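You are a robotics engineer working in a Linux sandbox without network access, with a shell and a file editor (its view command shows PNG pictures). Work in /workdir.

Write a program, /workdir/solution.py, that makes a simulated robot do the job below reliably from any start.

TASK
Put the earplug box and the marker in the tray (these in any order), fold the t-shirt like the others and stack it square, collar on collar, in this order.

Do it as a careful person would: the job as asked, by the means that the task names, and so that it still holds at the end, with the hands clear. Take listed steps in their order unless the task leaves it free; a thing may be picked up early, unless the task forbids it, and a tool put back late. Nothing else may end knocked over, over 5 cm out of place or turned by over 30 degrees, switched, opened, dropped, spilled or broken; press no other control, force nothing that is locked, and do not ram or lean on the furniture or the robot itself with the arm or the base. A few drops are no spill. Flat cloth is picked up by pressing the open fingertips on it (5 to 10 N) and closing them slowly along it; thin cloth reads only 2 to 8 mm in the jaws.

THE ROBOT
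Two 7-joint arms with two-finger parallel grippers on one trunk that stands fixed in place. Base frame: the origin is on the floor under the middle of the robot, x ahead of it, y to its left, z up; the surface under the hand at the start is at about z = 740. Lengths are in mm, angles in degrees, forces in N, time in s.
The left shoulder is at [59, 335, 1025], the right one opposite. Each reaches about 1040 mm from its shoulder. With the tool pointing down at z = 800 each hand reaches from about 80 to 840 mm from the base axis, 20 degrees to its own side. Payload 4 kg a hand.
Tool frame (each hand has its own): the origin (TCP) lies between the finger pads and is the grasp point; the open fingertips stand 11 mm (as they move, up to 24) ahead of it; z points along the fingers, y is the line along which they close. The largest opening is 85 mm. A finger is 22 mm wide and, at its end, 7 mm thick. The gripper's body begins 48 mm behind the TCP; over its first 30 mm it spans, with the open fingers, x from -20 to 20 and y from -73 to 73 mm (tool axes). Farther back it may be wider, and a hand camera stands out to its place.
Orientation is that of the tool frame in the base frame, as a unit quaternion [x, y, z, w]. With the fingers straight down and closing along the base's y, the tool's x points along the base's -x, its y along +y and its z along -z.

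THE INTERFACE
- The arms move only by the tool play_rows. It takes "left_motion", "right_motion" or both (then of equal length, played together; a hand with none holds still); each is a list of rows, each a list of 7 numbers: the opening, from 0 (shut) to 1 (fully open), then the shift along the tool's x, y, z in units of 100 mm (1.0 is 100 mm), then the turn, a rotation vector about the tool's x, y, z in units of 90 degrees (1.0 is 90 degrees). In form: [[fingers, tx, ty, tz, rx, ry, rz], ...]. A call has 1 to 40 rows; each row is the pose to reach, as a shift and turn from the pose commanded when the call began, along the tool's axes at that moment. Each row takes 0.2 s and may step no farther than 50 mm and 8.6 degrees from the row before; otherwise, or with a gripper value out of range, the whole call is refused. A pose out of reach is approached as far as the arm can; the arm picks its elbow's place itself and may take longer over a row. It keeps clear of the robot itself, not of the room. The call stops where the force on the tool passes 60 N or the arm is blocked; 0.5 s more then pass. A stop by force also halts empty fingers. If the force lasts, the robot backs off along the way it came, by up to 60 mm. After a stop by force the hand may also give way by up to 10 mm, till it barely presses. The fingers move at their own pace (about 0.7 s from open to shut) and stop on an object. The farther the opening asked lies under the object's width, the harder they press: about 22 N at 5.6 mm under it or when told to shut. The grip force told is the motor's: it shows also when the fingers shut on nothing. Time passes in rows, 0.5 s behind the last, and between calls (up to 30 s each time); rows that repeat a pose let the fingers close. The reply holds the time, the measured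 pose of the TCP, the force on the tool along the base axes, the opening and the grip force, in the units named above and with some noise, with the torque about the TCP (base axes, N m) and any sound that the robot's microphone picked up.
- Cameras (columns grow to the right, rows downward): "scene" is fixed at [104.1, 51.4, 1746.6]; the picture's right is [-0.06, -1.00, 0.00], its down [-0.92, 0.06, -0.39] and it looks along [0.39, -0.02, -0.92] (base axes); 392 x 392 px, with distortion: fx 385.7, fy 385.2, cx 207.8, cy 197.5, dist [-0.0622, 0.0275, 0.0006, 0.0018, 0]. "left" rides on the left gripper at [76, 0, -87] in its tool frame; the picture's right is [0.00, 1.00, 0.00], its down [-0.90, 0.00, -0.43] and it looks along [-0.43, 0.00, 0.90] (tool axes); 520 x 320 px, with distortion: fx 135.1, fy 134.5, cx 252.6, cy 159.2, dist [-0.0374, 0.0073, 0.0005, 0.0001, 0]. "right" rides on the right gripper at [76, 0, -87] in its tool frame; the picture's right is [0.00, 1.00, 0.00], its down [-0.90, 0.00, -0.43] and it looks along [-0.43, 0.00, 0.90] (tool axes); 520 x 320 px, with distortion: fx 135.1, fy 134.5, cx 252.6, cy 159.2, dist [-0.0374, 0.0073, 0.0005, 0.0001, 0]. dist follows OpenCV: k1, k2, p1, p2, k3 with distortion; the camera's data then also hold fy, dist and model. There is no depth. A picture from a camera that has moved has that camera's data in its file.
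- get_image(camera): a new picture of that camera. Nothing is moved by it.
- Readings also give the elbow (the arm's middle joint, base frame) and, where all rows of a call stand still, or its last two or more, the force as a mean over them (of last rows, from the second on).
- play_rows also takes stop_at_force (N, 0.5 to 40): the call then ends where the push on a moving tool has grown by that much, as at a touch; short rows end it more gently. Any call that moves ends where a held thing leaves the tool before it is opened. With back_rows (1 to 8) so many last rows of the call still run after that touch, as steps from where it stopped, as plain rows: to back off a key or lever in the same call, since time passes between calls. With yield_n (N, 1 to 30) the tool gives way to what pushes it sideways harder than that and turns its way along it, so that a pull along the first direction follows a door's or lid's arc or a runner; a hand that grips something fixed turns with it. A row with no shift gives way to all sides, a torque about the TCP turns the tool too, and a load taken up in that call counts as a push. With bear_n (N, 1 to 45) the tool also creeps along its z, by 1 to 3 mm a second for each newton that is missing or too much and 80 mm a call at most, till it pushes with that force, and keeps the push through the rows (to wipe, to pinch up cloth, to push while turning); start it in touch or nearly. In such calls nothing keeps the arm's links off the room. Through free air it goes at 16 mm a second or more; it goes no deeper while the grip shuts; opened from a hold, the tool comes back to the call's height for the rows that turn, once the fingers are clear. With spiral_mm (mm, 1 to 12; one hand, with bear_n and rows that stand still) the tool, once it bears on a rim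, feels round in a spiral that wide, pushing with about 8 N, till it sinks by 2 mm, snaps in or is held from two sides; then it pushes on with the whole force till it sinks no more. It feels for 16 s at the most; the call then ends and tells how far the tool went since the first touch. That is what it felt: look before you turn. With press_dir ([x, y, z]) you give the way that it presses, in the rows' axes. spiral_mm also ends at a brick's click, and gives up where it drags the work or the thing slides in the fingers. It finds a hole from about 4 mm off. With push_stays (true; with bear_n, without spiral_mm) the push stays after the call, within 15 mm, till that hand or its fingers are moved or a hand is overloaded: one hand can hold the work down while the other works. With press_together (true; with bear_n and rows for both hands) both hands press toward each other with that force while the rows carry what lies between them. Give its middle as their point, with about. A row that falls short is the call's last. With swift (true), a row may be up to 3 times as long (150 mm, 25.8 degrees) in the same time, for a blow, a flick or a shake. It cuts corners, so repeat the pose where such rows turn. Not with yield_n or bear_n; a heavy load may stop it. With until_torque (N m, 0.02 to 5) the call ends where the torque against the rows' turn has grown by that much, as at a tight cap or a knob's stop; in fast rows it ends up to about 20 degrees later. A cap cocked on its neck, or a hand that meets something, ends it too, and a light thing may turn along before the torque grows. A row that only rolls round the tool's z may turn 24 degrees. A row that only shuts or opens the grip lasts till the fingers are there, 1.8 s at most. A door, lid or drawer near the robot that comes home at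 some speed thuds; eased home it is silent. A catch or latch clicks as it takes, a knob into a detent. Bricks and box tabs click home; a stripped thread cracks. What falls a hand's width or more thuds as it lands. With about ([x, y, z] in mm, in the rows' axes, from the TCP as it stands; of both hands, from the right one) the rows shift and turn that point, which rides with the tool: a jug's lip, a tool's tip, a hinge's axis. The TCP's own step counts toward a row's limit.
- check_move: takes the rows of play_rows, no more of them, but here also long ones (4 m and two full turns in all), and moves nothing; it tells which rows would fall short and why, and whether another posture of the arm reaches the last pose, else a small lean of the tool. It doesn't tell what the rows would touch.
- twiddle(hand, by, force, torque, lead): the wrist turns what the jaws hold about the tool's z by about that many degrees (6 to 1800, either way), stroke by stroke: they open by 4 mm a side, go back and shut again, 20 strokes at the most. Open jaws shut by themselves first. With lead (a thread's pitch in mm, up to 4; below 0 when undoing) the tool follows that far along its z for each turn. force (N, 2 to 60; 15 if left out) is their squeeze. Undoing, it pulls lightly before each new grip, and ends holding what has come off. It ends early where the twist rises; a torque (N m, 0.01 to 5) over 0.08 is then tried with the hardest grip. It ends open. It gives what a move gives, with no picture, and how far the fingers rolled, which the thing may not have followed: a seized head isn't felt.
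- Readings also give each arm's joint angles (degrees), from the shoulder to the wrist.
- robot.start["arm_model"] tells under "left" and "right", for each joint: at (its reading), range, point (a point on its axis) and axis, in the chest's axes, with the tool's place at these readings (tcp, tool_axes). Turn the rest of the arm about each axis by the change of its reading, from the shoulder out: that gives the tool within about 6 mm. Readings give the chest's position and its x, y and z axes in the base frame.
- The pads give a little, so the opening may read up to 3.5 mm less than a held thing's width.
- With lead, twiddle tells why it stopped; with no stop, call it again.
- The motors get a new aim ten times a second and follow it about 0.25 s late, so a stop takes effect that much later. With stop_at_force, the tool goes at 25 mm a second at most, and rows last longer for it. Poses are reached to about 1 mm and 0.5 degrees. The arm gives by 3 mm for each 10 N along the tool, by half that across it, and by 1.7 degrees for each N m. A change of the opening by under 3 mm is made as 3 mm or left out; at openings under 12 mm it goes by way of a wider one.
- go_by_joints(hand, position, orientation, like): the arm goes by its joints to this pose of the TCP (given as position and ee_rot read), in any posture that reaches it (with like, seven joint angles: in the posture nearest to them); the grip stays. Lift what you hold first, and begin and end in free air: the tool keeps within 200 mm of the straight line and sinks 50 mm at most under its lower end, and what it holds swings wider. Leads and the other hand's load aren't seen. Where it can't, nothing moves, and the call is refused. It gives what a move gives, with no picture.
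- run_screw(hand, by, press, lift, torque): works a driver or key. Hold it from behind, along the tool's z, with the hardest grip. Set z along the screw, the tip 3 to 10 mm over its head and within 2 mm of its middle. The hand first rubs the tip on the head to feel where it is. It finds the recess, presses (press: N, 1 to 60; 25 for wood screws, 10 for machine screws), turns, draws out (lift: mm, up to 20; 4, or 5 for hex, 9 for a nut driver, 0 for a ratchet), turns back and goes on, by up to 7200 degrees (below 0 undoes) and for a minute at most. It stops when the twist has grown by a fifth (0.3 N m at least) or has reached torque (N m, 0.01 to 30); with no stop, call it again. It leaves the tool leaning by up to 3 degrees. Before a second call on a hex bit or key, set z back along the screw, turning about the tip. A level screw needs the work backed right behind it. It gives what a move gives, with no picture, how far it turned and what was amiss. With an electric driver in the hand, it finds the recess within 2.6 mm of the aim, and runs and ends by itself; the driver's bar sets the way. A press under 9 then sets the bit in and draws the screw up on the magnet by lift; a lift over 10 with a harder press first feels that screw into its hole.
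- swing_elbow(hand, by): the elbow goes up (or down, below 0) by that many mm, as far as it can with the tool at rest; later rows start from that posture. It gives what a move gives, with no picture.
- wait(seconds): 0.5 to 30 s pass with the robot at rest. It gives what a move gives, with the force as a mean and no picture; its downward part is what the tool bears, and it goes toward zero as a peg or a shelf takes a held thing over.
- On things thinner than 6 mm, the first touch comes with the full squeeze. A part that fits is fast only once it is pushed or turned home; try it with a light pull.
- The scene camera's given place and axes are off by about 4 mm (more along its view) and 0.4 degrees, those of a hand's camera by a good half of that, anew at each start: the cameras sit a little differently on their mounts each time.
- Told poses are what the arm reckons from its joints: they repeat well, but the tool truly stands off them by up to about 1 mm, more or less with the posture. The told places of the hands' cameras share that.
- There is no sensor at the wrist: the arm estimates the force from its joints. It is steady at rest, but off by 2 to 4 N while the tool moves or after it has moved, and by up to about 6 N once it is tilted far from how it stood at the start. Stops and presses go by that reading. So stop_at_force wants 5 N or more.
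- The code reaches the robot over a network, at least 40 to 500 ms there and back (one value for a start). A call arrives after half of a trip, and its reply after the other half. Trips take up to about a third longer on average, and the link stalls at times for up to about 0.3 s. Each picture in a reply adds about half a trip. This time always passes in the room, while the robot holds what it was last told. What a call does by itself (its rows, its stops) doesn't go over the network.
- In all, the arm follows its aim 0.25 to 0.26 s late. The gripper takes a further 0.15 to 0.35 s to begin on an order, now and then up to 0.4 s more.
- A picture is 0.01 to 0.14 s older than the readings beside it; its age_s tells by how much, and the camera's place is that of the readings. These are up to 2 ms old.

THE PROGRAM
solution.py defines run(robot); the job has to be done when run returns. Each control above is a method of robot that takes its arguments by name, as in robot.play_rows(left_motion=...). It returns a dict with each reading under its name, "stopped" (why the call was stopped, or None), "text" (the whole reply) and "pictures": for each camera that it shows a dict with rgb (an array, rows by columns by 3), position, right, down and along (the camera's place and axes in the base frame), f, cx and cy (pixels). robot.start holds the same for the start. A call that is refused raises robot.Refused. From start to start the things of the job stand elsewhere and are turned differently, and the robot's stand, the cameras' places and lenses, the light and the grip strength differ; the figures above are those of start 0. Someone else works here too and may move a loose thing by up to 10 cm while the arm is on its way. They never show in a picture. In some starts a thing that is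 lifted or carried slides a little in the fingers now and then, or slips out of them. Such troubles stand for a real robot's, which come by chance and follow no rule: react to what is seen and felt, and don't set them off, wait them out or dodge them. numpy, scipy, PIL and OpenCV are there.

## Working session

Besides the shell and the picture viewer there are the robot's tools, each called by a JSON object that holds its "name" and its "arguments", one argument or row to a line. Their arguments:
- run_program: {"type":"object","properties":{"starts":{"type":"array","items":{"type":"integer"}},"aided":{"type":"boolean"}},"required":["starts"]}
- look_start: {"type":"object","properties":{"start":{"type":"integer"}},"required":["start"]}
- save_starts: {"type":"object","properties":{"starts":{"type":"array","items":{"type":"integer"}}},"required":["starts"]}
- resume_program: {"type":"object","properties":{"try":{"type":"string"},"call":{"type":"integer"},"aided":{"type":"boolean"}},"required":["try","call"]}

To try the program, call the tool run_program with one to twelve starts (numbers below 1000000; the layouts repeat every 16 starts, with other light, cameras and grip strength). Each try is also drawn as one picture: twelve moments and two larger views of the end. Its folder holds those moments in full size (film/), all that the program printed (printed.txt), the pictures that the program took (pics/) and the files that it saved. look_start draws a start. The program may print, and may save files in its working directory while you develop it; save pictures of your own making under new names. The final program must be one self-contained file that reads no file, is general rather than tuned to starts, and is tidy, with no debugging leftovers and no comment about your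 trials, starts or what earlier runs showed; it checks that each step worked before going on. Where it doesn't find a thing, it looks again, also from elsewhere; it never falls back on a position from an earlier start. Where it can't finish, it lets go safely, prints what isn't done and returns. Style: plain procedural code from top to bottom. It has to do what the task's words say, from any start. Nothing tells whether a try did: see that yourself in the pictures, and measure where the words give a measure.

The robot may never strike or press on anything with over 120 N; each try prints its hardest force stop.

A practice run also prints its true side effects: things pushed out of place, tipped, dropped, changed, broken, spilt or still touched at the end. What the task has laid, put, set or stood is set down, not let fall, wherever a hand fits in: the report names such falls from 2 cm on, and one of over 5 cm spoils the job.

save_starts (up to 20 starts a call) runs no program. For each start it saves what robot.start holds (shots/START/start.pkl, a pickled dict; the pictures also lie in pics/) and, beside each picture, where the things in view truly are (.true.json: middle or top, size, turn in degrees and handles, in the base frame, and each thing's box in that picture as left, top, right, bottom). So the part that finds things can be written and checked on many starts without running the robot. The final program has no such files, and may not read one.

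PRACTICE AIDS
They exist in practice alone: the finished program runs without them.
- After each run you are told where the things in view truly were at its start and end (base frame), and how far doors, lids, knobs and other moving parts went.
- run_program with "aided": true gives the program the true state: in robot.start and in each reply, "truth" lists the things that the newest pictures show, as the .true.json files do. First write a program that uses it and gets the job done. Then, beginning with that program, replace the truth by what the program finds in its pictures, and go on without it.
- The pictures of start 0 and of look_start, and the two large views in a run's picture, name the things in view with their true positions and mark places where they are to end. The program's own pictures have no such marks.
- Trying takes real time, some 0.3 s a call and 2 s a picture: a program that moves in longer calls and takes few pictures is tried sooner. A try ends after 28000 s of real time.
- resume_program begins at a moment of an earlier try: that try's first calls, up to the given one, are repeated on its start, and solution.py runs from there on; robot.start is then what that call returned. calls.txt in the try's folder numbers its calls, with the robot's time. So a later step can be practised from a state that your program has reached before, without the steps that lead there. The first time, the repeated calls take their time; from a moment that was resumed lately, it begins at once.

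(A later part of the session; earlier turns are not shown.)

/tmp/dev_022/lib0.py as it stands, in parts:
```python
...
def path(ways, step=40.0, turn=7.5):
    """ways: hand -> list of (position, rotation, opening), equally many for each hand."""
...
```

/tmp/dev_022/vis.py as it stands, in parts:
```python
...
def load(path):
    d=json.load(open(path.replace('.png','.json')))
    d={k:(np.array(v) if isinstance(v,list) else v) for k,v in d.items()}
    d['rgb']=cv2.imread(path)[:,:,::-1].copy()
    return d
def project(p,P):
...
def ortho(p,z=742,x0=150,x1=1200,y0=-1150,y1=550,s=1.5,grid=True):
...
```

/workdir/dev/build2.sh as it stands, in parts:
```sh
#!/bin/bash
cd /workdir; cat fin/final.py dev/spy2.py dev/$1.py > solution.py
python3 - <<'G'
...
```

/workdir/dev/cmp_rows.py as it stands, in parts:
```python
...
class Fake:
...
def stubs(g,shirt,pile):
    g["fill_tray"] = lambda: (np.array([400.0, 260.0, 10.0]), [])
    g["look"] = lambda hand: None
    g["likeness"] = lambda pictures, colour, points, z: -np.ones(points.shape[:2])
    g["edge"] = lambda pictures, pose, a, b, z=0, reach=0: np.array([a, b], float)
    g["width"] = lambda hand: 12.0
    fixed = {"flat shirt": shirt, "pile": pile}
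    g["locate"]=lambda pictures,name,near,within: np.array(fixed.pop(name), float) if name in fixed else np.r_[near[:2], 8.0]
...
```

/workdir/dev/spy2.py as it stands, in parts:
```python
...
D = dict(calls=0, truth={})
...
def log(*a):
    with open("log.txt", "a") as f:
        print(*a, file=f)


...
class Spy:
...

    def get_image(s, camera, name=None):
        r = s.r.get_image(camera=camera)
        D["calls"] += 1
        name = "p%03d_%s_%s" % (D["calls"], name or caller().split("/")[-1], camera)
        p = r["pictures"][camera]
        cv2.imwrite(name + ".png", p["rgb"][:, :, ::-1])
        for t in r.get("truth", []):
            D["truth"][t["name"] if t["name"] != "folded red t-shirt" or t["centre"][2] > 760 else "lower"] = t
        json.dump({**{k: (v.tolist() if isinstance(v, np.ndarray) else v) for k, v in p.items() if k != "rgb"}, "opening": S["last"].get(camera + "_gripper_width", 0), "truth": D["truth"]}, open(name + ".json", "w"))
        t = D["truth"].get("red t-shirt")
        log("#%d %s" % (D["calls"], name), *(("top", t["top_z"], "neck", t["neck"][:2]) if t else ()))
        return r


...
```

{"name": "run_program", "arguments": {
  "starts": [500,501,502,503,504,505,506,507,508,509,510,530],
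  "aided": true
}}

```text
start 500: the program ran to its end; ended at 53 s after 36 calls; force stops 0; side effects: none; picture: runs/031_start500/film.png
truly, at the start (base frame, mm): earplug box middle [444.0, 25.0, 751.0], turned -87.0 degrees; tray inside top [465.0, 273.0, 744.0], turned -63.0 degrees; marker middle [548.0, 89.0, 749.0], turned -6.0 degrees; red t-shirt middle [694.0, -223.0, 742.0], its own corners (two of the hem, then the upper outer ends) [[370.0, -526.0, 742.0], [292.0, -34.0, 742.0], [816.0, 163.0, 741.0], [931.0, -551.0, 741.0]], the middle of its top edge [1003.0, -173.0, 742.0], 100% lying open; tray middle [465.0, 273.0, 755.0], turned -63.0 degrees
truly, at the end (base frame, mm): earplug box middle [474.0, 258.0, 755.0], turned 29.0 degrees; tray inside top [465.0, 273.0, 744.0], turned -63.0 degrees; marker middle [455.0, 289.0, 753.0], turned 27.0 degrees; red t-shirt middle [694.0, -223.0, 742.0], its own corners (two of the hem, then the upper outer ends) [[370.0, -526.0, 742.0], [292.0, -34.0, 742.0], [817.0, 163.0, 741.0], [931.0, -551.0, 741.0]], the middle of its top edge [1003.0, -173.0, 742.0], 100% lying open; tray middle [465.0, 273.0, 755.0], turned -63.0 degrees; folded red t-shirt middle [650.0, -715.0, 769.0], turned -89.0 degrees; folded red t-shirt middle [656.0, -709.0, 750.0], turned -92.0 degrees
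Stopped: end of the test.
Not done: the t-shirt is not folded; the t-shirt is not square on the pile.

start 501: the program ran to its end; ended at 55 s after 37 calls; force stops 0; side effects: none; picture: runs/031_start501/film.png
truly, at the start (base frame, mm): earplug box middle [333.0, 60.0, 751.0], turned -85.0 degrees; tray inside top [381.0, 263.0, 744.0], turned -70.0 degrees; marker middle [452.0, 113.0, 749.0], turned -32.0 degrees; red t-shirt middle [694.0, -223.0, 742.0], its own corners (two of the hem, then the upper outer ends) [[370.0, -526.0, 742.0], [292.0, -34.0, 742.0], [816.0, 163.0, 741.0], [931.0, -551.0, 741.0]], the middle of its top edge [1003.0, -173.0, 742.0], 100% lying open; tray middle [381.0, 263.0, 755.0], turned -70.0 degrees
truly, at the end (base frame, mm): earplug box middle [386.0, 245.0, 755.0], turned 20.0 degrees; tray inside top [381.0, 263.0, 744.0], turned -70.0 degrees; marker middle [375.0, 284.0, 753.0], turned -161.0 degrees; red t-shirt middle [694.0, -223.0, 742.0], its own corners (two of the hem, then the upper outer ends) [[370.0, -526.0, 742.0], [292.0, -34.0, 742.0], [816.0, 163.0, 741.0], [931.0, -551.0, 741.0]], the middle of its top edge [1003.0, -173.0, 742.0], 100% lying open; tray middle [381.0, 263.0, 755.0], turned -70.0 degrees; folded red t-shirt middle [617.0, -736.0, 769.0], turned -85.0 degrees; folded red t-shirt middle [623.0, -730.0, 750.0], turned -88.0 degrees
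Stopped: end of the test.
Not done: the t-shirt is not folded; the t-shirt is not square on the pile.

start 502: the program ran to its end; ended at 59 s after 37 calls; force stops 0; side effects: none; picture: runs/031_start502/film.png
truly, at the start (base frame, mm): earplug box middle [352.0, 100.0, 751.0], turned -91.0 degrees; tray inside top [386.0, 297.0, 744.0], turned -77.0 degrees; marker middle [457.0, 96.0, 749.0], turned -16.0 degrees; red t-shirt middle [694.0, -173.0, 742.0], its own corners (two of the hem, then the upper outer ends) [[370.0, -476.0, 742.0], [292.0, 16.0, 742.0], [816.0, 213.0, 741.0], [931.0, -501.0, 741.0]], the middle of its top edge [1003.0, -123.0, 742.0], 100% lying open; tray middle [386.0, 297.0, 755.0], turned -77.0 degrees
truly, at the end (base frame, mm): earplug box middle [387.0, 283.0, 755.0], turned 13.0 degrees; tray inside top [386.0, 297.0, 744.0], turned -77.0 degrees; marker middle [381.0, 318.0, 753.0], turned 12.0 degrees; red t-shirt middle [694.0, -173.0, 742.0], its own corners (two of the hem, then the upper outer ends) [[370.0, -476.0, 742.0], [292.0, 16.0, 742.0], [816.0, 213.0, 741.0], [931.0, -501.0, 741.0]], the middle of its top edge [1003.0, -123.0, 742.0], 100% lying open; tray middle [386.0, 297.0, 755.0], turned -77.0 degrees; folded red t-shirt middle [610.0, -661.0, 769.0], turned -80.0 degrees; folded red t-shirt middle [615.0, -655.0, 750.0], turned -83.0 degrees
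Stopped: end of the test.
Not done: the t-shirt is not folded; the t-shirt is not square on the pile.

start 503: the program ran to its end; ended at 92 s after 51 calls; force stops 0; side effects: none; picture: runs/031_start503/film.png
truly, at the start (base frame, mm): earplug box middle [453.0, 65.0, 751.0], turned -32.0 degrees; tray inside top [382.0, 264.0, 744.0], turned -44.0 degrees; marker middle [583.0, 92.0, 749.0], turned 21.0 degrees; red t-shirt middle [694.0, -223.0, 742.0], its own corners (two of the hem, then the upper outer ends) [[370.0, -526.0, 742.0], [292.0, -34.0, 742.0], [816.0, 163.0, 741.0], [931.0, -551.0, 741.0]], the middle of its top edge [1003.0, -173.0, 742.0], 100% lying open; tray middle [382.0, 264.0, 755.0], turned -44.0 degrees
truly, at the end (base frame, mm): earplug box middle [396.0, 250.0, 755.0], turned 46.0 degrees; tray inside top [382.0, 264.0, 744.0], turned -44.0 degrees; marker middle [366.0, 278.0, 753.0], turned 46.0 degrees; red t-shirt middle [694.0, -223.0, 742.0], its own corners (two of the hem, then the upper outer ends) [[370.0, -526.0, 742.0], [292.0, -34.0, 742.0], [816.0, 163.0, 741.0], [931.0, -551.0, 741.0]], the middle of its top edge [1003.0, -173.0, 742.0], 100% lying open; tray middle [382.0, 264.0, 755.0], turned -44.0 degrees; folded red t-shirt middle [618.0, -718.0, 769.0], turned -82.0 degrees; folded red t-shirt middle [623.0, -712.0, 750.0], turned -84.0 degrees
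Trying again: the marker slipped out of the hand.
Stopped: end of the test.
Not done: the t-shirt is not folded; the t-shirt is not square on the pile.

start 504: the program ran to its end; ended at 88 s after 55 calls; force stops 0; side effects: none; picture: runs/031_start504/film.png
truly, at the start (base frame, mm): earplug box middle [340.0, 40.0, 751.0], turned -85.0 degrees; tray inside top [385.0, 252.0, 744.0], turned -96.0 degrees; marker middle [449.0, 105.0, 749.0], turned -28.0 degrees; red t-shirt middle [694.0, -223.0, 742.0], its own corners (two of the hem, then the upper outer ends) [[370.0, -526.0, 742.0], [292.0, -34.0, 742.0], [816.0, 163.0, 741.0], [931.0, -551.0, 741.0]], the middle of its top edge [1003.0, -173.0, 742.0], 100% lying open; tray middle [385.0, 252.0, 755.0], turned -96.0 degrees
truly, at the end (base frame, mm): earplug box middle [386.0, 232.0, 755.0], turned -5.0 degrees; tray inside top [385.0, 252.0, 744.0], turned -96.0 degrees; marker middle [386.0, 269.0, 753.0], turned 175.0 degrees; red t-shirt middle [694.0, -223.0, 742.0], its own corners (two of the hem, then the upper outer ends) [[370.0, -526.0, 742.0], [292.0, -34.0, 742.0], [816.0, 163.0, 741.0], [931.0, -551.0, 741.0]], the middle of its top edge [1003.0, -173.0, 742.0], 100% lying open; tray middle [385.0, 252.0, 755.0], turned -96.0 degrees; folded red t-shirt middle [614.0, -728.0, 769.0], turned -76.0 degrees; folded red t-shirt middle [619.0, -721.0, 750.0], turned -79.0 degrees
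Trying again: the marker slipped out of the hand.
Stopped: end of the test.
Not done: the t-shirt is not folded; the t-shirt is not square on the pile.

start 505: the program ran to its end; ended at 57 s after 36 calls; force stops 0; side effects: none; picture: runs/031_start505/film.png
truly, at the start (base frame, mm): earplug box middle [378.0, 101.0, 751.0], turned -36.0 degrees; tray inside top [384.0, 252.0, 744.0], turned -62.0 degrees; marker middle [540.0, 83.0, 749.0], turned 28.0 degrees; red t-shirt middle [694.0, -223.0, 742.0], its own corners (two of the hem, then the upper outer ends) [[370.0, -526.0, 742.0], [292.0, -35.0, 742.0], [817.0, 163.0, 741.0], [930.0, -552.0, 741.0]], the middle of its top edge [1003.0, -174.0, 742.0], 100% lying open; tray middle [384.0, 252.0, 755.0], turned -62.0 degrees
truly, at the end (base frame, mm): earplug box middle [359.0, 211.0, 767.0], turned -62.0 degrees; tray inside top [384.0, 252.0, 744.0], turned -62.0 degrees; marker middle [374.0, 269.0, 753.0], turned 28.0 degrees; red t-shirt middle [694.0, -223.0, 742.0], its own corners (two of the hem, then the upper outer ends) [[370.0, -526.0, 742.0], [292.0, -35.0, 742.0], [817.0, 163.0, 741.0], [930.0, -552.0, 741.0]], the middle of its top edge [1003.0, -174.0, 742.0], 100% lying open; tray middle [384.0, 252.0, 755.0], turned -62.0 degrees; folded red t-shirt middle [608.0, -707.0, 769.0], turned -81.0 degrees; folded red t-shirt middle [614.0, -701.0, 750.0], turned -84.0 degrees
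Trying again: the earplug box slipped out of the hand.
Stopped: end of the test.
Not done: the t-shirt is not folded; the t-shirt is not square on the pile.

start 506: the program ran to its end; ended at 79 s after 51 calls; force stops 0; side effects: none; picture: runs/031_start506/film.png
truly, at the start (base frame, mm): earplug box middle [388.0, 90.0, 751.0], turned -55.0 degrees; tray inside top [401.0, 279.0, 744.0], turned -112.0 degrees; marker middle [602.0, 123.0, 749.0], turned -6.0 degrees; red t-shirt middle [694.0, -223.0, 742.0], its own corners (two of the hem, then the upper outer ends) [[370.0, -526.0, 742.0], [292.0, -35.0, 742.0], [817.0, 163.0, 741.0], [930.0, -552.0, 741.0]], the middle of its top edge [1003.0, -174.0, 742.0], 100% lying open; tray middle [401.0, 279.0, 755.0], turned -112.0 degrees
truly, at the end (base frame, mm): earplug box middle [407.0, 296.0, 755.0], turned -22.0 degrees; tray inside top [401.0, 279.0, 744.0], turned -112.0 degrees; marker middle [393.0, 260.0, 753.0], turned 158.0 degrees; red t-shirt middle [694.0, -223.0, 742.0], its own corners (two of the hem, then the upper outer ends) [[370.0, -526.0, 742.0], [292.0, -35.0, 742.0], [817.0, 163.0, 741.0], [930.0, -552.0, 741.0]], the middle of its top edge [1003.0, -174.0, 742.0], 100% lying open; tray middle [401.0, 279.0, 755.0], turned -112.0 degrees; folded red t-shirt middle [622.0, -703.0, 769.0], turned -87.0 degrees; folded red t-shirt middle [628.0, -697.0, 750.0], turned -89.0 degrees
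Trying again: the earplug box slipped out of the hand.
Stopped: end of the test.
Not done: the t-shirt is not folded; the t-shirt is not square on the pile.

start 507: the program ran to its end; ended at 76 s after 50 calls; force stops 0; side effects: none; picture: runs/031_start507/film.png
truly, at the start (base frame, mm): earplug box middle [385.0, 140.0, 751.0], turned -76.0 degrees; tray inside top [433.0, 269.0, 744.0], turned -68.0 degrees; marker middle [485.0, 65.0, 749.0], turned -8.0 degrees; red t-shirt middle [694.0, -223.0, 742.0], its own corners (two of the hem, then the upper outer ends) [[370.0, -526.0, 742.0], [292.0, -34.0, 742.0], [816.0, 163.0, 741.0], [931.0, -551.0, 741.0]], the middle of its top edge [1003.0, -173.0, 742.0], 100% lying open; tray middle [433.0, 269.0, 755.0], turned -68.0 degrees
truly, at the end (base frame, mm): earplug box middle [442.0, 246.0, 755.0], turned -158.0 degrees; tray inside top [435.0, 263.0, 744.0], turned -68.0 degrees; marker middle [419.0, 292.0, 753.0], turned 23.0 degrees; red t-shirt middle [694.0, -223.0, 742.0], its own corners (two of the hem, then the upper outer ends) [[370.0, -526.0, 742.0], [292.0, -34.0, 742.0], [816.0, 163.0, 741.0], [931.0, -551.0, 741.0]], the middle of its top edge [1003.0, -173.0, 742.0], 100% lying open; tray middle [435.0, 263.0, 755.0], turned -68.0 degrees
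Stopped: end of the test.
Not done: the t-shirt is not folded; the t-shirt is not square on the pile.

start 508: the program ran to its end; ended at 64 s after 42 calls; force stops 0; side effects: none; picture: runs/031_start508/film.png
truly, at the start (base frame, mm): earplug box middle [346.0, 15.0, 751.0], turned -36.0 degrees; tray inside top [421.0, 264.0, 744.0], turned -73.0 degrees; marker middle [546.0, 115.0, 749.0], turned 9.0 degrees; red t-shirt middle [694.0, -223.0, 742.0], its own corners (two of the hem, then the upper outer ends) [[370.0, -526.0, 742.0], [292.0, -35.0, 742.0], [817.0, 163.0, 741.0], [930.0, -552.0, 741.0]], the middle of its top edge [1003.0, -174.0, 742.0], 100% lying open; tray middle [421.0, 264.0, 755.0], turned -73.0 degrees
truly, at the end (base frame, mm): earplug box middle [426.0, 244.0, 755.0], turned 17.0 degrees; tray inside top [421.0, 264.0, 744.0], turned -73.0 degrees; marker middle [413.0, 282.0, 753.0], turned 18.0 degrees; red t-shirt middle [694.0, -223.0, 742.0], its own corners (two of the hem, then the upper outer ends) [[370.0, -526.0, 742.0], [292.0, -35.0, 742.0], [817.0, 163.0, 741.0], [930.0, -552.0, 741.0]], the middle of its top edge [1003.0, -174.0, 742.0], 100% lying open; tray middle [421.0, 264.0, 755.0], turned -73.0 degrees; folded red t-shirt middle [646.0, -724.0, 769.0], turned -86.0 degrees; folded red t-shirt middle [652.0, -718.0, 750.0], turned -89.0 degrees
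Trying again: the fingers came down on something beside the marker.
Stopped: end of the test.
Not done: the t-shirt is not folded; the t-shirt is not square on the pile.

start 509: the program ran to its end; ended at 53 s after 37 calls; force stops 0; side effects: none; picture: runs/031_start509/film.png
truly, at the start (base frame, mm): earplug box middle [373.0, 141.0, 751.0], turned -89.0 degrees; tray inside top [438.0, 282.0, 744.0], turned -61.0 degrees; marker middle [540.0, 50.0, 749.0], turned 16.0 degrees; red t-shirt middle [694.0, -223.0, 742.0], its own corners (two of the hem, then the upper outer ends) [[370.0, -526.0, 742.0], [292.0, -34.0, 742.0], [816.0, 163.0, 741.0], [931.0, -551.0, 741.0]], the middle of its top edge [1003.0, -173.0, 742.0], 100% lying open; tray middle [438.0, 282.0, 755.0], turned -61.0 degrees
truly, at the end (base frame, mm): earplug box middle [435.0, 287.0, 755.0], turned 29.0 degrees; tray inside top [438.0, 282.0, 744.0], turned -61.0 degrees; marker middle [417.0, 316.0, 753.0], turned 30.0 degrees; red t-shirt middle [694.0, -223.0, 742.0], its own corners (two of the hem, then the upper outer ends) [[370.0, -526.0, 742.0], [292.0, -34.0, 742.0], [816.0, 163.0, 741.0], [931.0, -551.0, 741.0]], the middle of its top edge [1003.0, -173.0, 742.0], 100% lying open; tray middle [438.0, 282.0, 755.0], turned -61.0 degrees; folded red t-shirt middle [656.0, -728.0, 769.0], turned -86.0 degrees
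Stopped: end of the test.
Not done: the t-shirt is not folded; the t-shirt is not square on the pile.

start 510: the program ran to its end; ended at 78 s after 59 calls; force stops 0; side effects: none; picture: runs/031_start510/film.png
truly, at the start (base frame, mm): earplug box middle [389.0, 124.0, 751.0], turned -33.0 degrees; tray inside top [451.0, 271.0, 744.0], turned -92.0 degrees; marker middle [528.0, 104.0, 749.0], turned 11.0 degrees; red t-shirt middle [694.0, -223.0, 742.0], its own corners (two of the hem, then the upper outer ends) [[370.0, -526.0, 742.0], [292.0, -34.0, 742.0], [816.0, 163.0, 741.0], [931.0, -551.0, 741.0]], the middle of its top edge [1003.0, -173.0, 742.0], 100% lying open; tray middle [451.0, 271.0, 755.0], turned -92.0 degrees
truly, at the end (base frame, mm): earplug box middle [451.0, 249.0, 755.0], turned -5.0 degrees; tray inside top [451.0, 271.0, 744.0], turned -92.0 degrees; marker middle [449.0, 291.0, 753.0], turned -2.0 degrees; red t-shirt middle [694.0, -223.0, 742.0], its own corners (two of the hem, then the upper outer ends) [[370.0, -526.0, 742.0], [292.0, -34.0, 742.0], [816.0, 163.0, 741.0], [931.0, -551.0, 741.0]], the middle of its top edge [1003.0, -173.0, 742.0], 100% lying open; tray middle [451.0, 271.0, 755.0], turned -92.0 degrees; folded red t-shirt middle [633.0, -730.0, 769.0], turned -85.0 degrees; folded red t-shirt middle [639.0, -725.0, 750.0], turned -87.0 degrees
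Trying again: the marker does not go down into the tray.
Stopped: end of the test.
Not done: the t-shirt is not folded; the t-shirt is not square on the pile.

start 530: the program ran to its end; ended at 3 s after 1 calls; force stops 0; side effects: none; picture: runs/031_start530/film.png
truly, at the start (base frame, mm): earplug box middle [350.0, 156.0, 751.0], turned -76.0 degrees; tray inside top [486.0, 351.0, 744.0], turned -103.0 degrees; marker middle [520.0, 221.0, 749.0], turned 3.0 degrees; red t-shirt middle [694.0, -173.0, 742.0], its own corners (two of the hem, then the upper outer ends) [[370.0, -476.0, 742.0], [292.0, 15.0, 742.0], [817.0, 213.0, 741.0], [930.0, -502.0, 741.0]], the middle of its top edge [1003.0, -124.0, 742.0], 100% lying open; tray middle [486.0, 351.0, 755.0], turned -103.0 degrees
truly, at the end (base frame, mm): earplug box middle [350.0, 156.0, 751.0], turned -76.0 degrees; tray inside top [486.0, 351.0, 744.0], turned -103.0 degrees; marker middle [520.0, 221.0, 749.0], turned 3.0 degrees; red t-shirt middle [694.0, -173.0, 742.0], its own corners (two of the hem, then the upper outer ends) [[370.0, -476.0, 742.0], [292.0, 15.0, 742.0], [817.0, 213.0, 741.0], [930.0, -502.0, 741.0]], the middle of its top edge [1003.0, -124.0, 742.0], 100% lying open; tray middle [486.0, 351.0, 755.0], turned -103.0 degrees; folded red t-shirt middle [632.0, -684.0, 769.0], turned -78.0 degrees; folded red t-shirt middle [638.0, -678.0, 750.0], turned -80.0 degrees
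crash
```

```bash
cd /workdir; tail -4 runs/031_start530/log.txt | cut -c1-200; grep -E "locate|FAULT|p0" runs/031_start505/log.txt | tail -9 | cut -c1-120; python3 - <<'F'
import cv2,glob,numpy as np,sys
sys.path.insert(0,'dev'); import vis
ims=[]
for i in (505,509):
    f=sorted(glob.glob(f'runs/031_start{i}/p*find_things*.png'))[-1]
    ims.append(vis.ortho(vis.load(f),755,270,560,130,420,0.6,False))
a=cv2.imread('runs/031_start505/film.png')[600:,:520]
cv2.imwrite('/tmp/s.png',np.hstack(ims+[cv2.resize(a,None,fx=ims[0].shape[0]/a.shape[0],fy=ims[0].shape[0]/a.shape[0])]))
F
```

```text
                ~~~~~~~^^^^^^^^^^^^^^^^^^^^^
AttributeError: 'Spy' object has no attribute 'go_by_joints'

wall 2.9051566123962402
#21 p021_hover_left top 746.0 neck [1003.0, -174.0]
   locate earplug box [376.5, 99.7, -36.8] -
   FAULT ('drop', 'earplug box', 0.6)
#31 p031_hover_left top 746.0 neck [1003.0, -174.0]
   locate tray [381.8, 252.0, 28.1] -
#35 p035_find_things_left top 746.0 neck [1003.0, -174.0]
   locate tray [379.6, 248.6, 27.5] -
   locate marker [371.2, 267.3, 27.5] -
   locate earplug box [354.4, 210.5, -62.0] -
```

View /tmp/s.png

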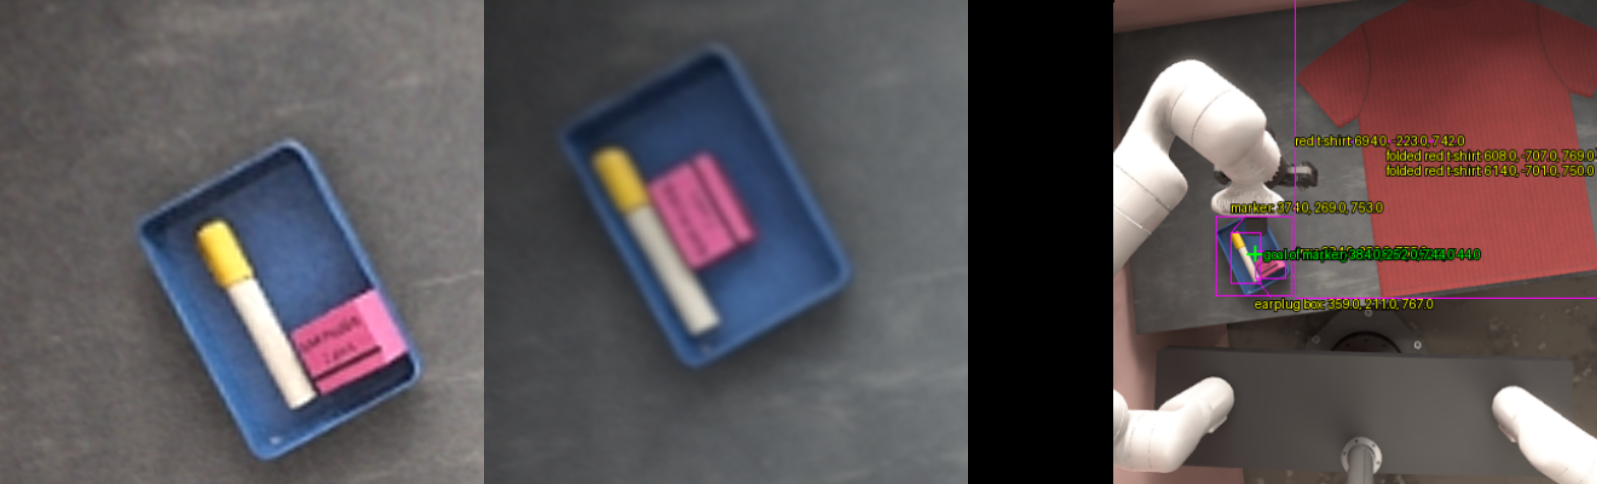

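```bash
cd /workdir; python3 - <<'F'
s=open('dev/spy2.py').read()
s=s.replace('''    def get_image(s,''','''    def go_by_joints(s, **k):
        r = s.r.go_by_joints(**k)
        D["calls"] += 1
        log("#%d joints" % D["calls"], r["left_joint angles"])
        return r

    def get_image(s,''')
open('dev/spy2.py','w').write(s)
F
cp fin/final.py solution.py; cat > /tmp/t.py <<'F'
src=open('/workdir/dev/cmp_rows.py').read().split("os.makedirs")[0]
exec(src)
Fake.go_by_joints=lambda s,**k:(print(k),s.r)[1]
os.chdir('/tmp/fake')
for i in (345,738):
    a=Fake(i); g={}; exec(compile(open('/workdir/solution.py').read(),'solution.py','exec'),g); stubs(g,(331,-280,9),(712,-740,2)); g['run'](a)
print([i+1 for i,l in enumerate(open('/workdir/solution.py').read().split('\n')) if len(l)>120])
F
python3 /tmp/t.py
```

```text
Done.
{'hand': 'left', 'position': [480.0, 149.99999999999994, 1053.0], 'orientation': [-6.136584296267955e-17, 1.0, 0.0, -2.168404344971009e-19], 'like': [0, 25, -35, 80, 15, 80, 145]}
Done.
[]
```

{"name": "run_program", "arguments": {
  "starts": [738,1100,1101,1102,1103,1104,1105,1107,1108,1109,1110,1111]
}}

```text
start 738: the program ran to its end; ended at 349 s after 152 calls; force stops 0; side effects: none; picture: runs/032_start738/film.png
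truly, at the start (base frame, mm): earplug box middle [350.0, 156.0, 751.0], turned -76.0 degrees; tray inside top [485.0, 351.0, 744.0], turned -103.0 degrees; marker middle [520.0, 222.0, 749.0], turned 3.0 degrees; red t-shirt middle [694.0, -173.0, 742.0], its own corners (two of the hem, then the upper outer ends) [[370.0, -476.0, 742.0], [292.0, 16.0, 742.0], [816.0, 213.0, 741.0], [931.0, -501.0, 741.0]], the middle of its top edge [1003.0, -123.0, 742.0], 100% lying open; tray middle [485.0, 351.0, 755.0], turned -103.0 degrees
truly, at the end (base frame, mm): earplug box middle [481.0, 338.0, 755.0], turned -13.0 degrees; tray inside top [485.0, 351.0, 744.0], turned -103.0 degrees; marker middle [492.0, 371.0, 753.0], turned -12.0 degrees; red t-shirt middle [624.0, -707.0, 790.0], its own corners (two of the hem, then the upper outer ends) [[756.0, -625.0, 794.0], [762.0, -716.0, 781.0], [681.0, -791.0, 795.0], [701.0, -740.0, 801.0]], the middle of its top edge [807.0, -663.0, 781.0], 30% lying open; tray middle [485.0, 351.0, 755.0], turned -103.0 degrees; folded red t-shirt middle [637.0, -678.0, 769.0], turned -76.0 degrees; folded red t-shirt middle [643.0, -679.0, 750.0], turned -78.0 degrees
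Done.

start 1100: the program ran to its end; ended at 344 s after 150 calls; force stops 0; side effects: none; picture: runs/032_start1100/film.png
truly, at the start (base frame, mm): earplug box middle [346.0, 16.0, 751.0], turned -36.0 degrees; tray inside top [421.0, 264.0, 744.0], turned -73.0 degrees; marker middle [546.0, 116.0, 749.0], turned 9.0 degrees; red t-shirt middle [694.0, -223.0, 742.0], its own corners (two of the hem, then the upper outer ends) [[370.0, -526.0, 742.0], [292.0, -34.0, 742.0], [816.0, 163.0, 741.0], [931.0, -551.0, 741.0]], the middle of its top edge [1003.0, -173.0, 742.0], 100% lying open; tray middle [421.0, 264.0, 755.0], turned -73.0 degrees
truly, at the end (base frame, mm): earplug box middle [425.0, 246.0, 755.0], turned 17.0 degrees; tray inside top [421.0, 264.0, 744.0], turned -73.0 degrees; marker middle [412.0, 283.0, 753.0], turned 17.0 degrees; red t-shirt middle [631.0, -739.0, 791.0], its own corners (two of the hem, then the upper outer ends) [[768.0, -680.0, 796.0], [767.0, -767.0, 781.0], [652.0, -840.0, 791.0], [698.0, -780.0, 800.0]], the middle of its top edge [817.0, -719.0, 781.0], 30% lying open; tray middle [421.0, 264.0, 755.0], turned -73.0 degrees; folded red t-shirt middle [644.0, -725.0, 769.0], turned -88.0 degrees; folded red t-shirt middle [646.0, -726.0, 750.0], turned -89.0 degrees
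Done.

start 1101: the program ran to its end; ended at 327 s after 150 calls; force stops 0; side effects: none; picture: runs/032_start1101/film.png
truly, at the start (base frame, mm): earplug box middle [373.0, 141.0, 751.0], turned -89.0 degrees; tray inside top [438.0, 282.0, 744.0], turned -61.0 degrees; marker middle [540.0, 49.0, 749.0], turned 16.0 degrees; red t-shirt middle [694.0, -223.0, 742.0], its own corners (two of the hem, then the upper outer ends) [[370.0, -526.0, 742.0], [292.0, -35.0, 742.0], [817.0, 163.0, 741.0], [930.0, -552.0, 741.0]], the middle of its top edge [1003.0, -174.0, 742.0], 100% lying open; tray middle [438.0, 282.0, 755.0], turned -61.0 degrees
truly, at the end (base frame, mm): earplug box middle [449.0, 263.0, 755.0], turned 29.0 degrees; tray inside top [438.0, 282.0, 744.0], turned -61.0 degrees; marker middle [427.0, 298.0, 753.0], turned 29.0 degrees; red t-shirt middle [639.0, -757.0, 790.0], its own corners (two of the hem, then the upper outer ends) [[775.0, -705.0, 797.0], [764.0, -772.0, 783.0], [700.0, -830.0, 796.0], [707.0, -802.0, 804.0]], the middle of its top edge [831.0, -753.0, 781.0], 30% lying open; tray middle [438.0, 282.0, 755.0], turned -61.0 degrees; folded red t-shirt middle [655.0, -727.0, 769.0], turned -87.0 degrees; folded red t-shirt middle [660.0, -730.0, 750.0], turned -88.0 degrees
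Done.

start 1102: the program ran to its end; ended at 333 s after 155 calls; force stops 0; side effects: none; picture: runs/032_start1102/film.png
truly, at the start (base frame, mm): earplug box middle [389.0, 124.0, 751.0], turned -33.0 degrees; tray inside top [451.0, 271.0, 744.0], turned -92.0 degrees; marker middle [528.0, 104.0, 749.0], turned 11.0 degrees; red t-shirt middle [694.0, -223.0, 742.0], its own corners (two of the hem, then the upper outer ends) [[370.0, -526.0, 742.0], [292.0, -34.0, 742.0], [816.0, 163.0, 741.0], [931.0, -551.0, 741.0]], the middle of its top edge [1003.0, -173.0, 742.0], 100% lying open; tray middle [451.0, 271.0, 755.0], turned -92.0 degrees
truly, at the end (base frame, mm): earplug box middle [451.0, 255.0, 755.0], turned -2.0 degrees; tray inside top [451.0, 271.0, 744.0], turned -92.0 degrees; marker middle [451.0, 292.0, 753.0], turned -2.0 degrees; red t-shirt middle [619.0, -753.0, 791.0], its own corners (two of the hem, then the upper outer ends) [[761.0, -699.0, 795.0], [746.0, -791.0, 781.0], [635.0, -840.0, 800.0], [689.0, -803.0, 803.0]], the middle of its top edge [806.0, -729.0, 781.0], 30% lying open; tray middle [451.0, 271.0, 755.0], turned -92.0 degrees; folded red t-shirt middle [633.0, -726.0, 769.0], turned -87.0 degrees; folded red t-shirt middle [639.0, -728.0, 750.0], turned -87.0 degrees
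Done.

start 1103: the program ran to its end; ended at 319 s after 150 calls; force stops 0; side effects: none; picture: runs/032_start1103/film.png
truly, at the start (base frame, mm): earplug box middle [362.0, 144.0, 751.0], turned -46.0 degrees; tray inside top [405.0, 270.0, 744.0], turned -106.0 degrees; marker middle [475.0, 45.0, 749.0], turned -6.0 degrees; red t-shirt middle [694.0, -223.0, 742.0], its own corners (two of the hem, then the upper outer ends) [[370.0, -526.0, 742.0], [292.0, -35.0, 742.0], [817.0, 163.0, 741.0], [930.0, -552.0, 741.0]], the middle of its top edge [1003.0, -174.0, 742.0], 100% lying open; tray middle [405.0, 270.0, 755.0], turned -106.0 degrees
truly, at the end (base frame, mm): earplug box middle [399.0, 256.0, 755.0], turned -16.0 degrees; tray inside top [405.0, 270.0, 744.0], turned -106.0 degrees; marker middle [410.0, 288.0, 753.0], turned -17.0 degrees; red t-shirt middle [616.0, -752.0, 791.0], its own corners (two of the hem, then the upper outer ends) [[752.0, -686.0, 791.0], [758.0, -789.0, 781.0], [665.0, -872.0, 793.0], [688.0, -796.0, 803.0]], the middle of its top edge [798.0, -701.0, 781.0], 30% lying open; tray middle [405.0, 270.0, 755.0], turned -106.0 degrees; folded red t-shirt middle [634.0, -743.0, 769.0], turned -81.0 degrees; folded red t-shirt middle [639.0, -743.0, 750.0], turned -82.0 degrees
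Done.

start 1104: the program ran to its end; ended at 330 s after 151 calls; force stops 0; side effects: none; picture: runs/032_start1104/film.png
truly, at the start (base frame, mm): earplug box middle [374.0, 43.0, 751.0], turned -43.0 degrees; tray inside top [455.0, 256.0, 744.0], turned -96.0 degrees; marker middle [580.0, 36.0, 749.0], turned 4.0 degrees; red t-shirt middle [744.0, -223.0, 742.0], its own corners (two of the hem, then the upper outer ends) [[420.0, -526.0, 742.0], [342.0, -35.0, 742.0], [867.0, 163.0, 741.0], [980.0, -552.0, 741.0]], the middle of its top edge [1053.0, -174.0, 742.0], 100% lying open; tray middle [455.0, 256.0, 755.0], turned -96.0 degrees
truly, at the end (base frame, mm): earplug box middle [450.0, 240.0, 755.0], turned -6.0 degrees; tray inside top [455.0, 256.0, 744.0], turned -96.0 degrees; marker middle [456.0, 277.0, 753.0], turned -6.0 degrees; red t-shirt middle [691.0, -746.0, 791.0], its own corners (two of the hem, then the upper outer ends) [[823.0, -690.0, 796.0], [826.0, -762.0, 781.0], [720.0, -821.0, 793.0], [761.0, -795.0, 804.0]], the middle of its top edge [881.0, -734.0, 781.0], 29% lying open; tray middle [455.0, 256.0, 755.0], turned -96.0 degrees; folded red t-shirt middle [706.0, -726.0, 769.0], turned -86.0 degrees; folded red t-shirt middle [710.0, -727.0, 750.0], turned -86.0 degrees
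Done.

start 1105: the program ran to its end; ended at 327 s after 150 calls; force stops 0; side effects: none; picture: runs/032_start1105/film.png
truly, at the start (base frame, mm): earplug box middle [321.0, 70.0, 751.0], turned -39.0 degrees; tray inside top [381.0, 246.0, 744.0], turned -95.0 degrees; marker middle [447.0, 80.0, 749.0], turned 16.0 degrees; red t-shirt middle [694.0, -223.0, 742.0], its own corners (two of the hem, then the upper outer ends) [[370.0, -526.0, 742.0], [292.0, -34.0, 742.0], [816.0, 163.0, 741.0], [931.0, -551.0, 741.0]], the middle of its top edge [1003.0, -173.0, 742.0], 100% lying open; tray middle [381.0, 246.0, 755.0], turned -95.0 degrees
truly, at the end (base frame, mm): earplug box middle [377.0, 226.0, 755.0], turned -5.0 degrees; tray inside top [381.0, 246.0, 744.0], turned -95.0 degrees; marker middle [380.0, 267.0, 753.0], turned -5.0 degrees; red t-shirt middle [681.0, -760.0, 790.0], its own corners (two of the hem, then the upper outer ends) [[825.0, -708.0, 791.0], [784.0, -773.0, 787.0], [745.0, -835.0, 794.0], [757.0, -809.0, 803.0]], the middle of its top edge [876.0, -761.0, 781.0], 30% lying open; tray middle [381.0, 246.0, 755.0], turned -95.0 degrees; folded red t-shirt middle [703.0, -736.0, 769.0], turned -89.0 degrees; folded red t-shirt middle [708.0, -737.0, 750.0], turned -89.0 degrees
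Done.

start 1107: the program ran to its end; ended at 319 s after 150 calls; force stops 0; side effects: none; picture: runs/032_start1107/film.png
truly, at the start (base frame, mm): earplug box middle [377.0, 119.0, 751.0], turned -53.0 degrees; tray inside top [415.0, 249.0, 744.0], turned -74.0 degrees; marker middle [510.0, 137.0, 749.0], turned -3.0 degrees; red t-shirt middle [694.0, -223.0, 742.0], its own corners (two of the hem, then the upper outer ends) [[370.0, -526.0, 742.0], [292.0, -34.0, 742.0], [816.0, 163.0, 741.0], [931.0, -551.0, 741.0]], the middle of its top edge [1003.0, -173.0, 742.0], 100% lying open; tray middle [415.0, 249.0, 755.0], turned -74.0 degrees
truly, at the end (base frame, mm): earplug box middle [418.0, 233.0, 755.0], turned 17.0 degrees; tray inside top [415.0, 249.0, 744.0], turned -74.0 degrees; marker middle [406.0, 269.0, 753.0], turned 17.0 degrees; red t-shirt middle [654.0, -744.0, 791.0], its own corners (two of the hem, then the upper outer ends) [[793.0, -688.0, 785.0], [787.0, -779.0, 782.0], [665.0, -795.0, 790.0], [730.0, -794.0, 796.0]], the middle of its top edge [835.0, -723.0, 781.0], 29% lying open; tray middle [415.0, 249.0, 755.0], turned -74.0 degrees; folded red t-shirt middle [671.0, -726.0, 769.0], turned -82.0 degrees
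Done.

start 1108: the program ran to its end; ended at 337 s after 155 calls; force stops 0; side effects: none; picture: runs/032_start1108/film.png
truly, at the start (base frame, mm): earplug box middle [444.0, 25.0, 751.0], turned -87.0 degrees; tray inside top [465.0, 272.0, 744.0], turned -63.0 degrees; marker middle [549.0, 89.0, 749.0], turned -6.0 degrees; red t-shirt middle [694.0, -223.0, 742.0], its own corners (two of the hem, then the upper outer ends) [[370.0, -526.0, 742.0], [292.0, -35.0, 742.0], [817.0, 163.0, 741.0], [930.0, -552.0, 741.0]], the middle of its top edge [1003.0, -174.0, 742.0], 100% lying open; tray middle [465.0, 272.0, 755.0], turned -63.0 degrees
truly, at the end (base frame, mm): earplug box middle [477.0, 253.0, 755.0], turned 28.0 degrees; tray inside top [465.0, 272.0, 744.0], turned -63.0 degrees; marker middle [452.0, 288.0, 753.0], turned 28.0 degrees; red t-shirt middle [621.0, -735.0, 791.0], its own corners (two of the hem, then the upper outer ends) [[763.0, -695.0, 794.0], [749.0, -749.0, 783.0], [695.0, -776.0, 788.0], [683.0, -797.0, 796.0]], the middle of its top edge [811.0, -757.0, 781.0], 28% lying open; tray middle [465.0, 272.0, 755.0], turned -63.0 degrees; folded red t-shirt middle [645.0, -714.0, 769.0], turned -90.0 degrees; folded red t-shirt middle [649.0, -717.0, 750.0], turned -92.0 degrees
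Done.

start 1109: the program ran to its end; ended at 323 s after 151 calls; force stops 0; side effects: none; picture: runs/032_start1109/film.png
truly, at the start (base frame, mm): earplug box middle [333.0, 60.0, 751.0], turned -85.0 degrees; tray inside top [381.0, 263.0, 744.0], turned -70.0 degrees; marker middle [452.0, 113.0, 749.0], turned -32.0 degrees; red t-shirt middle [694.0, -223.0, 742.0], its own corners (two of the hem, then the upper outer ends) [[370.0, -526.0, 742.0], [292.0, -34.0, 742.0], [816.0, 163.0, 741.0], [931.0, -551.0, 741.0]], the middle of its top edge [1003.0, -173.0, 742.0], 100% lying open; tray middle [381.0, 263.0, 755.0], turned -70.0 degrees
truly, at the end (base frame, mm): earplug box middle [389.0, 244.0, 755.0], turned 19.0 degrees; tray inside top [381.0, 263.0, 744.0], turned -70.0 degrees; marker middle [377.0, 282.0, 753.0], turned -161.0 degrees; red t-shirt middle [600.0, -754.0, 791.0], its own corners (two of the hem, then the upper outer ends) [[727.0, -659.0, 791.0], [732.0, -773.0, 781.0], [658.0, -820.0, 796.0], [664.0, -806.0, 805.0]], the middle of its top edge [787.0, -741.0, 781.0], 29% lying open; tray middle [381.0, 263.0, 755.0], turned -70.0 degrees; folded red t-shirt middle [618.0, -733.0, 769.0], turned -86.0 degrees; folded red t-shirt middle [623.0, -735.0, 750.0], turned -87.0 degrees
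Done.

start 1110: the program ran to its end; ended at 336 s after 151 calls; force stops 0; side effects: none; picture: runs/032_start1110/film.png
truly, at the start (base frame, mm): earplug box middle [352.0, 100.0, 751.0], turned -91.0 degrees; tray inside top [386.0, 297.0, 744.0], turned -77.0 degrees; marker middle [457.0, 96.0, 749.0], turned -16.0 degrees; red t-shirt middle [694.0, -173.0, 742.0], its own corners (two of the hem, then the upper outer ends) [[370.0, -476.0, 742.0], [292.0, 16.0, 742.0], [816.0, 213.0, 741.0], [931.0, -501.0, 741.0]], the middle of its top edge [1003.0, -123.0, 742.0], 100% lying open; tray middle [386.0, 297.0, 755.0], turned -77.0 degrees
truly, at the end (base frame, mm): earplug box middle [389.0, 281.0, 755.0], turned 13.0 degrees; tray inside top [386.0, 297.0, 744.0], turned -77.0 degrees; marker middle [380.0, 318.0, 753.0], turned 14.0 degrees; red t-shirt middle [596.0, -682.0, 792.0], its own corners (two of the hem, then the upper outer ends) [[733.0, -613.0, 793.0], [726.0, -658.0, 781.0], [678.0, -717.0, 794.0], [669.0, -722.0, 806.0]], the middle of its top edge [781.0, -664.0, 781.0], 29% lying open; tray middle [386.0, 297.0, 755.0], turned -77.0 degrees; folded red t-shirt middle [611.0, -662.0, 769.0], turned -80.0 degrees; folded red t-shirt middle [615.0, -662.0, 750.0], turned -82.0 degrees
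Done.

start 1111: the program ran to its end; ended at 327 s after 150 calls; force stops 0; side effects: none; picture: runs/032_start1111/film.png
truly, at the start (base frame, mm): earplug box middle [453.0, 65.0, 751.0], turned -32.0 degrees; tray inside top [382.0, 264.0, 744.0], turned -44.0 degrees; marker middle [583.0, 92.0, 749.0], turned 21.0 degrees; red t-shirt middle [694.0, -223.0, 742.0], its own corners (two of the hem, then the upper outer ends) [[370.0, -526.0, 742.0], [292.0, -34.0, 742.0], [816.0, 163.0, 741.0], [931.0, -551.0, 741.0]], the middle of its top edge [1003.0, -173.0, 742.0], 100% lying open; tray middle [382.0, 264.0, 755.0], turned -44.0 degrees
truly, at the end (base frame, mm): earplug box middle [396.0, 254.0, 755.0], turned 47.0 degrees; tray inside top [382.0, 264.0, 744.0], turned -44.0 degrees; marker middle [369.0, 278.0, 753.0], turned 46.0 degrees; red t-shirt middle [614.0, -718.0, 790.0], its own corners (two of the hem, then the upper outer ends) [[754.0, -647.0, 788.0], [730.0, -735.0, 786.0], [675.0, -812.0, 790.0], [684.0, -765.0, 803.0]], the middle of its top edge [801.0, -674.0, 781.0], 30% lying open; tray middle [382.0, 264.0, 755.0], turned -44.0 degrees; folded red t-shirt middle [636.0, -709.0, 769.0], turned -83.0 degrees; folded red t-shirt middle [646.0, -709.0, 750.0], turned -82.0 degrees
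Done.
```

```bash
cd /workdir; ls runs/032_start1105 runs/032_start1105/pics | head -80 | tr '\n' ' '; cat > dev/endview.py <<'F'
"""endview.py RUN 'start:x,y,yaw ...' [nth]: last picture from above, in the frame of the pile's true end pose"""
import sys,glob; sys.path.insert(0,'/workdir/dev')
from vis import *
ims=[]; s=1.1; z=792.
for item in sys.argv[2].split():
    i,pose=item.split(':'); pose=[float(a) for a in pose.split(',')]
    f=sorted(glob.glob(f'/workdir/runs/{sys.argv[1]}_start{i}/pics/*_right.png'))[-1]; p=load(f)
    U,V=np.meshgrid(np.arange(210,-225,-s),np.arange(190,-190,-s),indexing='ij'); a=np.radians(pose[2]+90)
    X=pose[0]+U*np.cos(a)-V*np.sin(a); Y=pose[1]+U*np.sin(a)+V*np.cos(a)
    u,v=project(p,np.stack([X,Y,np.full_like(X,z)],-1))
    im=cv2.remap(p['rgb'][:,:,::-1].copy(),u.astype('f4'),v.astype('f4'),cv2.INTER_CUBIC).astype(np.float32)
    b,g,r=cv2.split(cv2.GaussianBlur(im,(0,0),1)); red=(np.minimum(.72*r-g,1.22*g+6-b)>0).astype('u1')
    n,lab,st,_=cv2.connectedComponentsWithStats(red); m=lab==1+st[1:,4].argmax()
    print(i,'near %d far %d left %d right %d'%(U[m].min(),U[m].max(),V[m].max(),V[m].min()),'size %d x %d'%(np.ptp(V[m]),np.ptp(U[m])),'left/right at u=-150,0,120:',[(int(V[m&(abs(U-k)<2)].max()),int(V[m&(abs(U-k)<2)].min())) for k in (-150,0,120)])
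    im=np.clip(im*min(2.2,210/np.percentile(im[:,:,2],70)),0,255).astype(np.uint8)
    for uu in (-186,186): im[int((210-uu)/s),::5]=(0,255,255)
    for vv in (-143,0,143): im[::5 if vv else 12,int((190-vv)/s)]=(0,255,255)
    cv2.putText(im,i,(3,im.shape[0]-5),0,.5,(255,255,255)); ims.append(im)
while len(ims)%4: ims.append(ims[0]*0)
cv2.imwrite('/tmp/s.png',np.vstack([np.hstack(ims[r:r+4]) for r in range(0,len(ims),4)]))
F
echo; python3 dev/endview.py 032 "738:637,-678,-76 1100:644,-725,-88 1101:655,-727,-87 1102:633,-726,-87 1103:634,-743,-81 1104:706,-726,-86 1105:703,-736,-89 1107:671,-726,-82 1108:645,-714,-90 1109:618,-733,-86 1110:611,-662,-80 1111:636,-709,-83"
```

```text
runs/032_start1105: calls.txt film film.png pics printed.txt solution.py  runs/032_start1105/pics: 000_left.json 000_left.png 000_right.json 000_right.png 000_scene.json 000_scene.png 003_left.json 003_left.png 007_left.json 007_left.png 014_left.json 014_left.png 021_left.json 021_left.png 025_left.json 025_left.png 032_left.json 032_left.png 040_left.json 040_left.png 044_right.json 044_right.png 047_right.json 047_right.png 051_left.json 051_left.png 052_right.json 052_right.png 062_right.json 062_right.png 065_right.json 065_right.png 069_left.json 069_left.png 076_right.json 076_right.png 092_right.json 092_right.png 096_left.json 096_left.png 097_right.json 097_right.png 102_right.json 102_right.png 110_right.json 110_right.png 112_right.json 112_right.png 121_right.json 121_right.png 130_right.json 130_right.png 138_right.json 138_right.png 140_right.json 140_right.png 144_left.json 144_left.png 151_right.json 151_right.png 154_right.json 154_right.png 168_right.json 168_right.png 176_right.json 176_right.png 184_right.json 184_right.png 
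738 near -198 far 184 left 138 right -160 size 299 x 382 left/right at u=-150,0,120: [(135, -155), (136, -157), (138, -156)]
1100 near -185 far 180 left 138 right -153 size 291 x 366 left/right at u=-150,0,120: [(137, -146), (131, -150), (136, -152)]
1101 near -188 far 191 left 138 right -168 size 306 x 379 left/right at u=-150,0,120: [(130, -167), (133, -166), (137, -163)]
1102 near -185 far 180 left 136 right -160 size 296 x 366 left/right at u=-150,0,120: [(128, -157), (131, -155), (135, -158)]
1103 near -201 far 180 left 153 right -145 size 299 x 381 left/right at u=-150,0,120: [(152, -138), (148, -145), (150, -143)]
1104 near -185 far 183 left 138 right -154 size 292 x 369 left/right at u=-150,0,120: [(130, -150), (135, -150), (137, -150)]
1105 near -198 far 181 left 132 right -164 size 296 x 379 left/right at u=-150,0,120: [(132, -161), (129, -161), (131, -150)]
1107 near -196 far 179 left 140 right -152 size 292 x 376 left/right at u=-150,0,120: [(139, -145), (135, -149), (138, -152)]
1108 near -198 far 186 left 136 right -156 size 292 x 384 left/right at u=-150,0,120: [(130, -143), (132, -155), (135, -155)]
1109 near -196 far 184 left 136 right -160 size 296 x 381 left/right at u=-150,0,120: [(131, -150), (132, -157), (136, -158)]
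1110 near -198 far 180 left 135 right -150 size 285 x 378 left/right at u=-150,0,120: [(130, -149), (131, -149), (135, -147)]
1111 near -196 far 181 left 153 right -146 size 300 x 378 left/right at u=-150,0,120: [(151, -145), (142, -145), (151, -139)]
```

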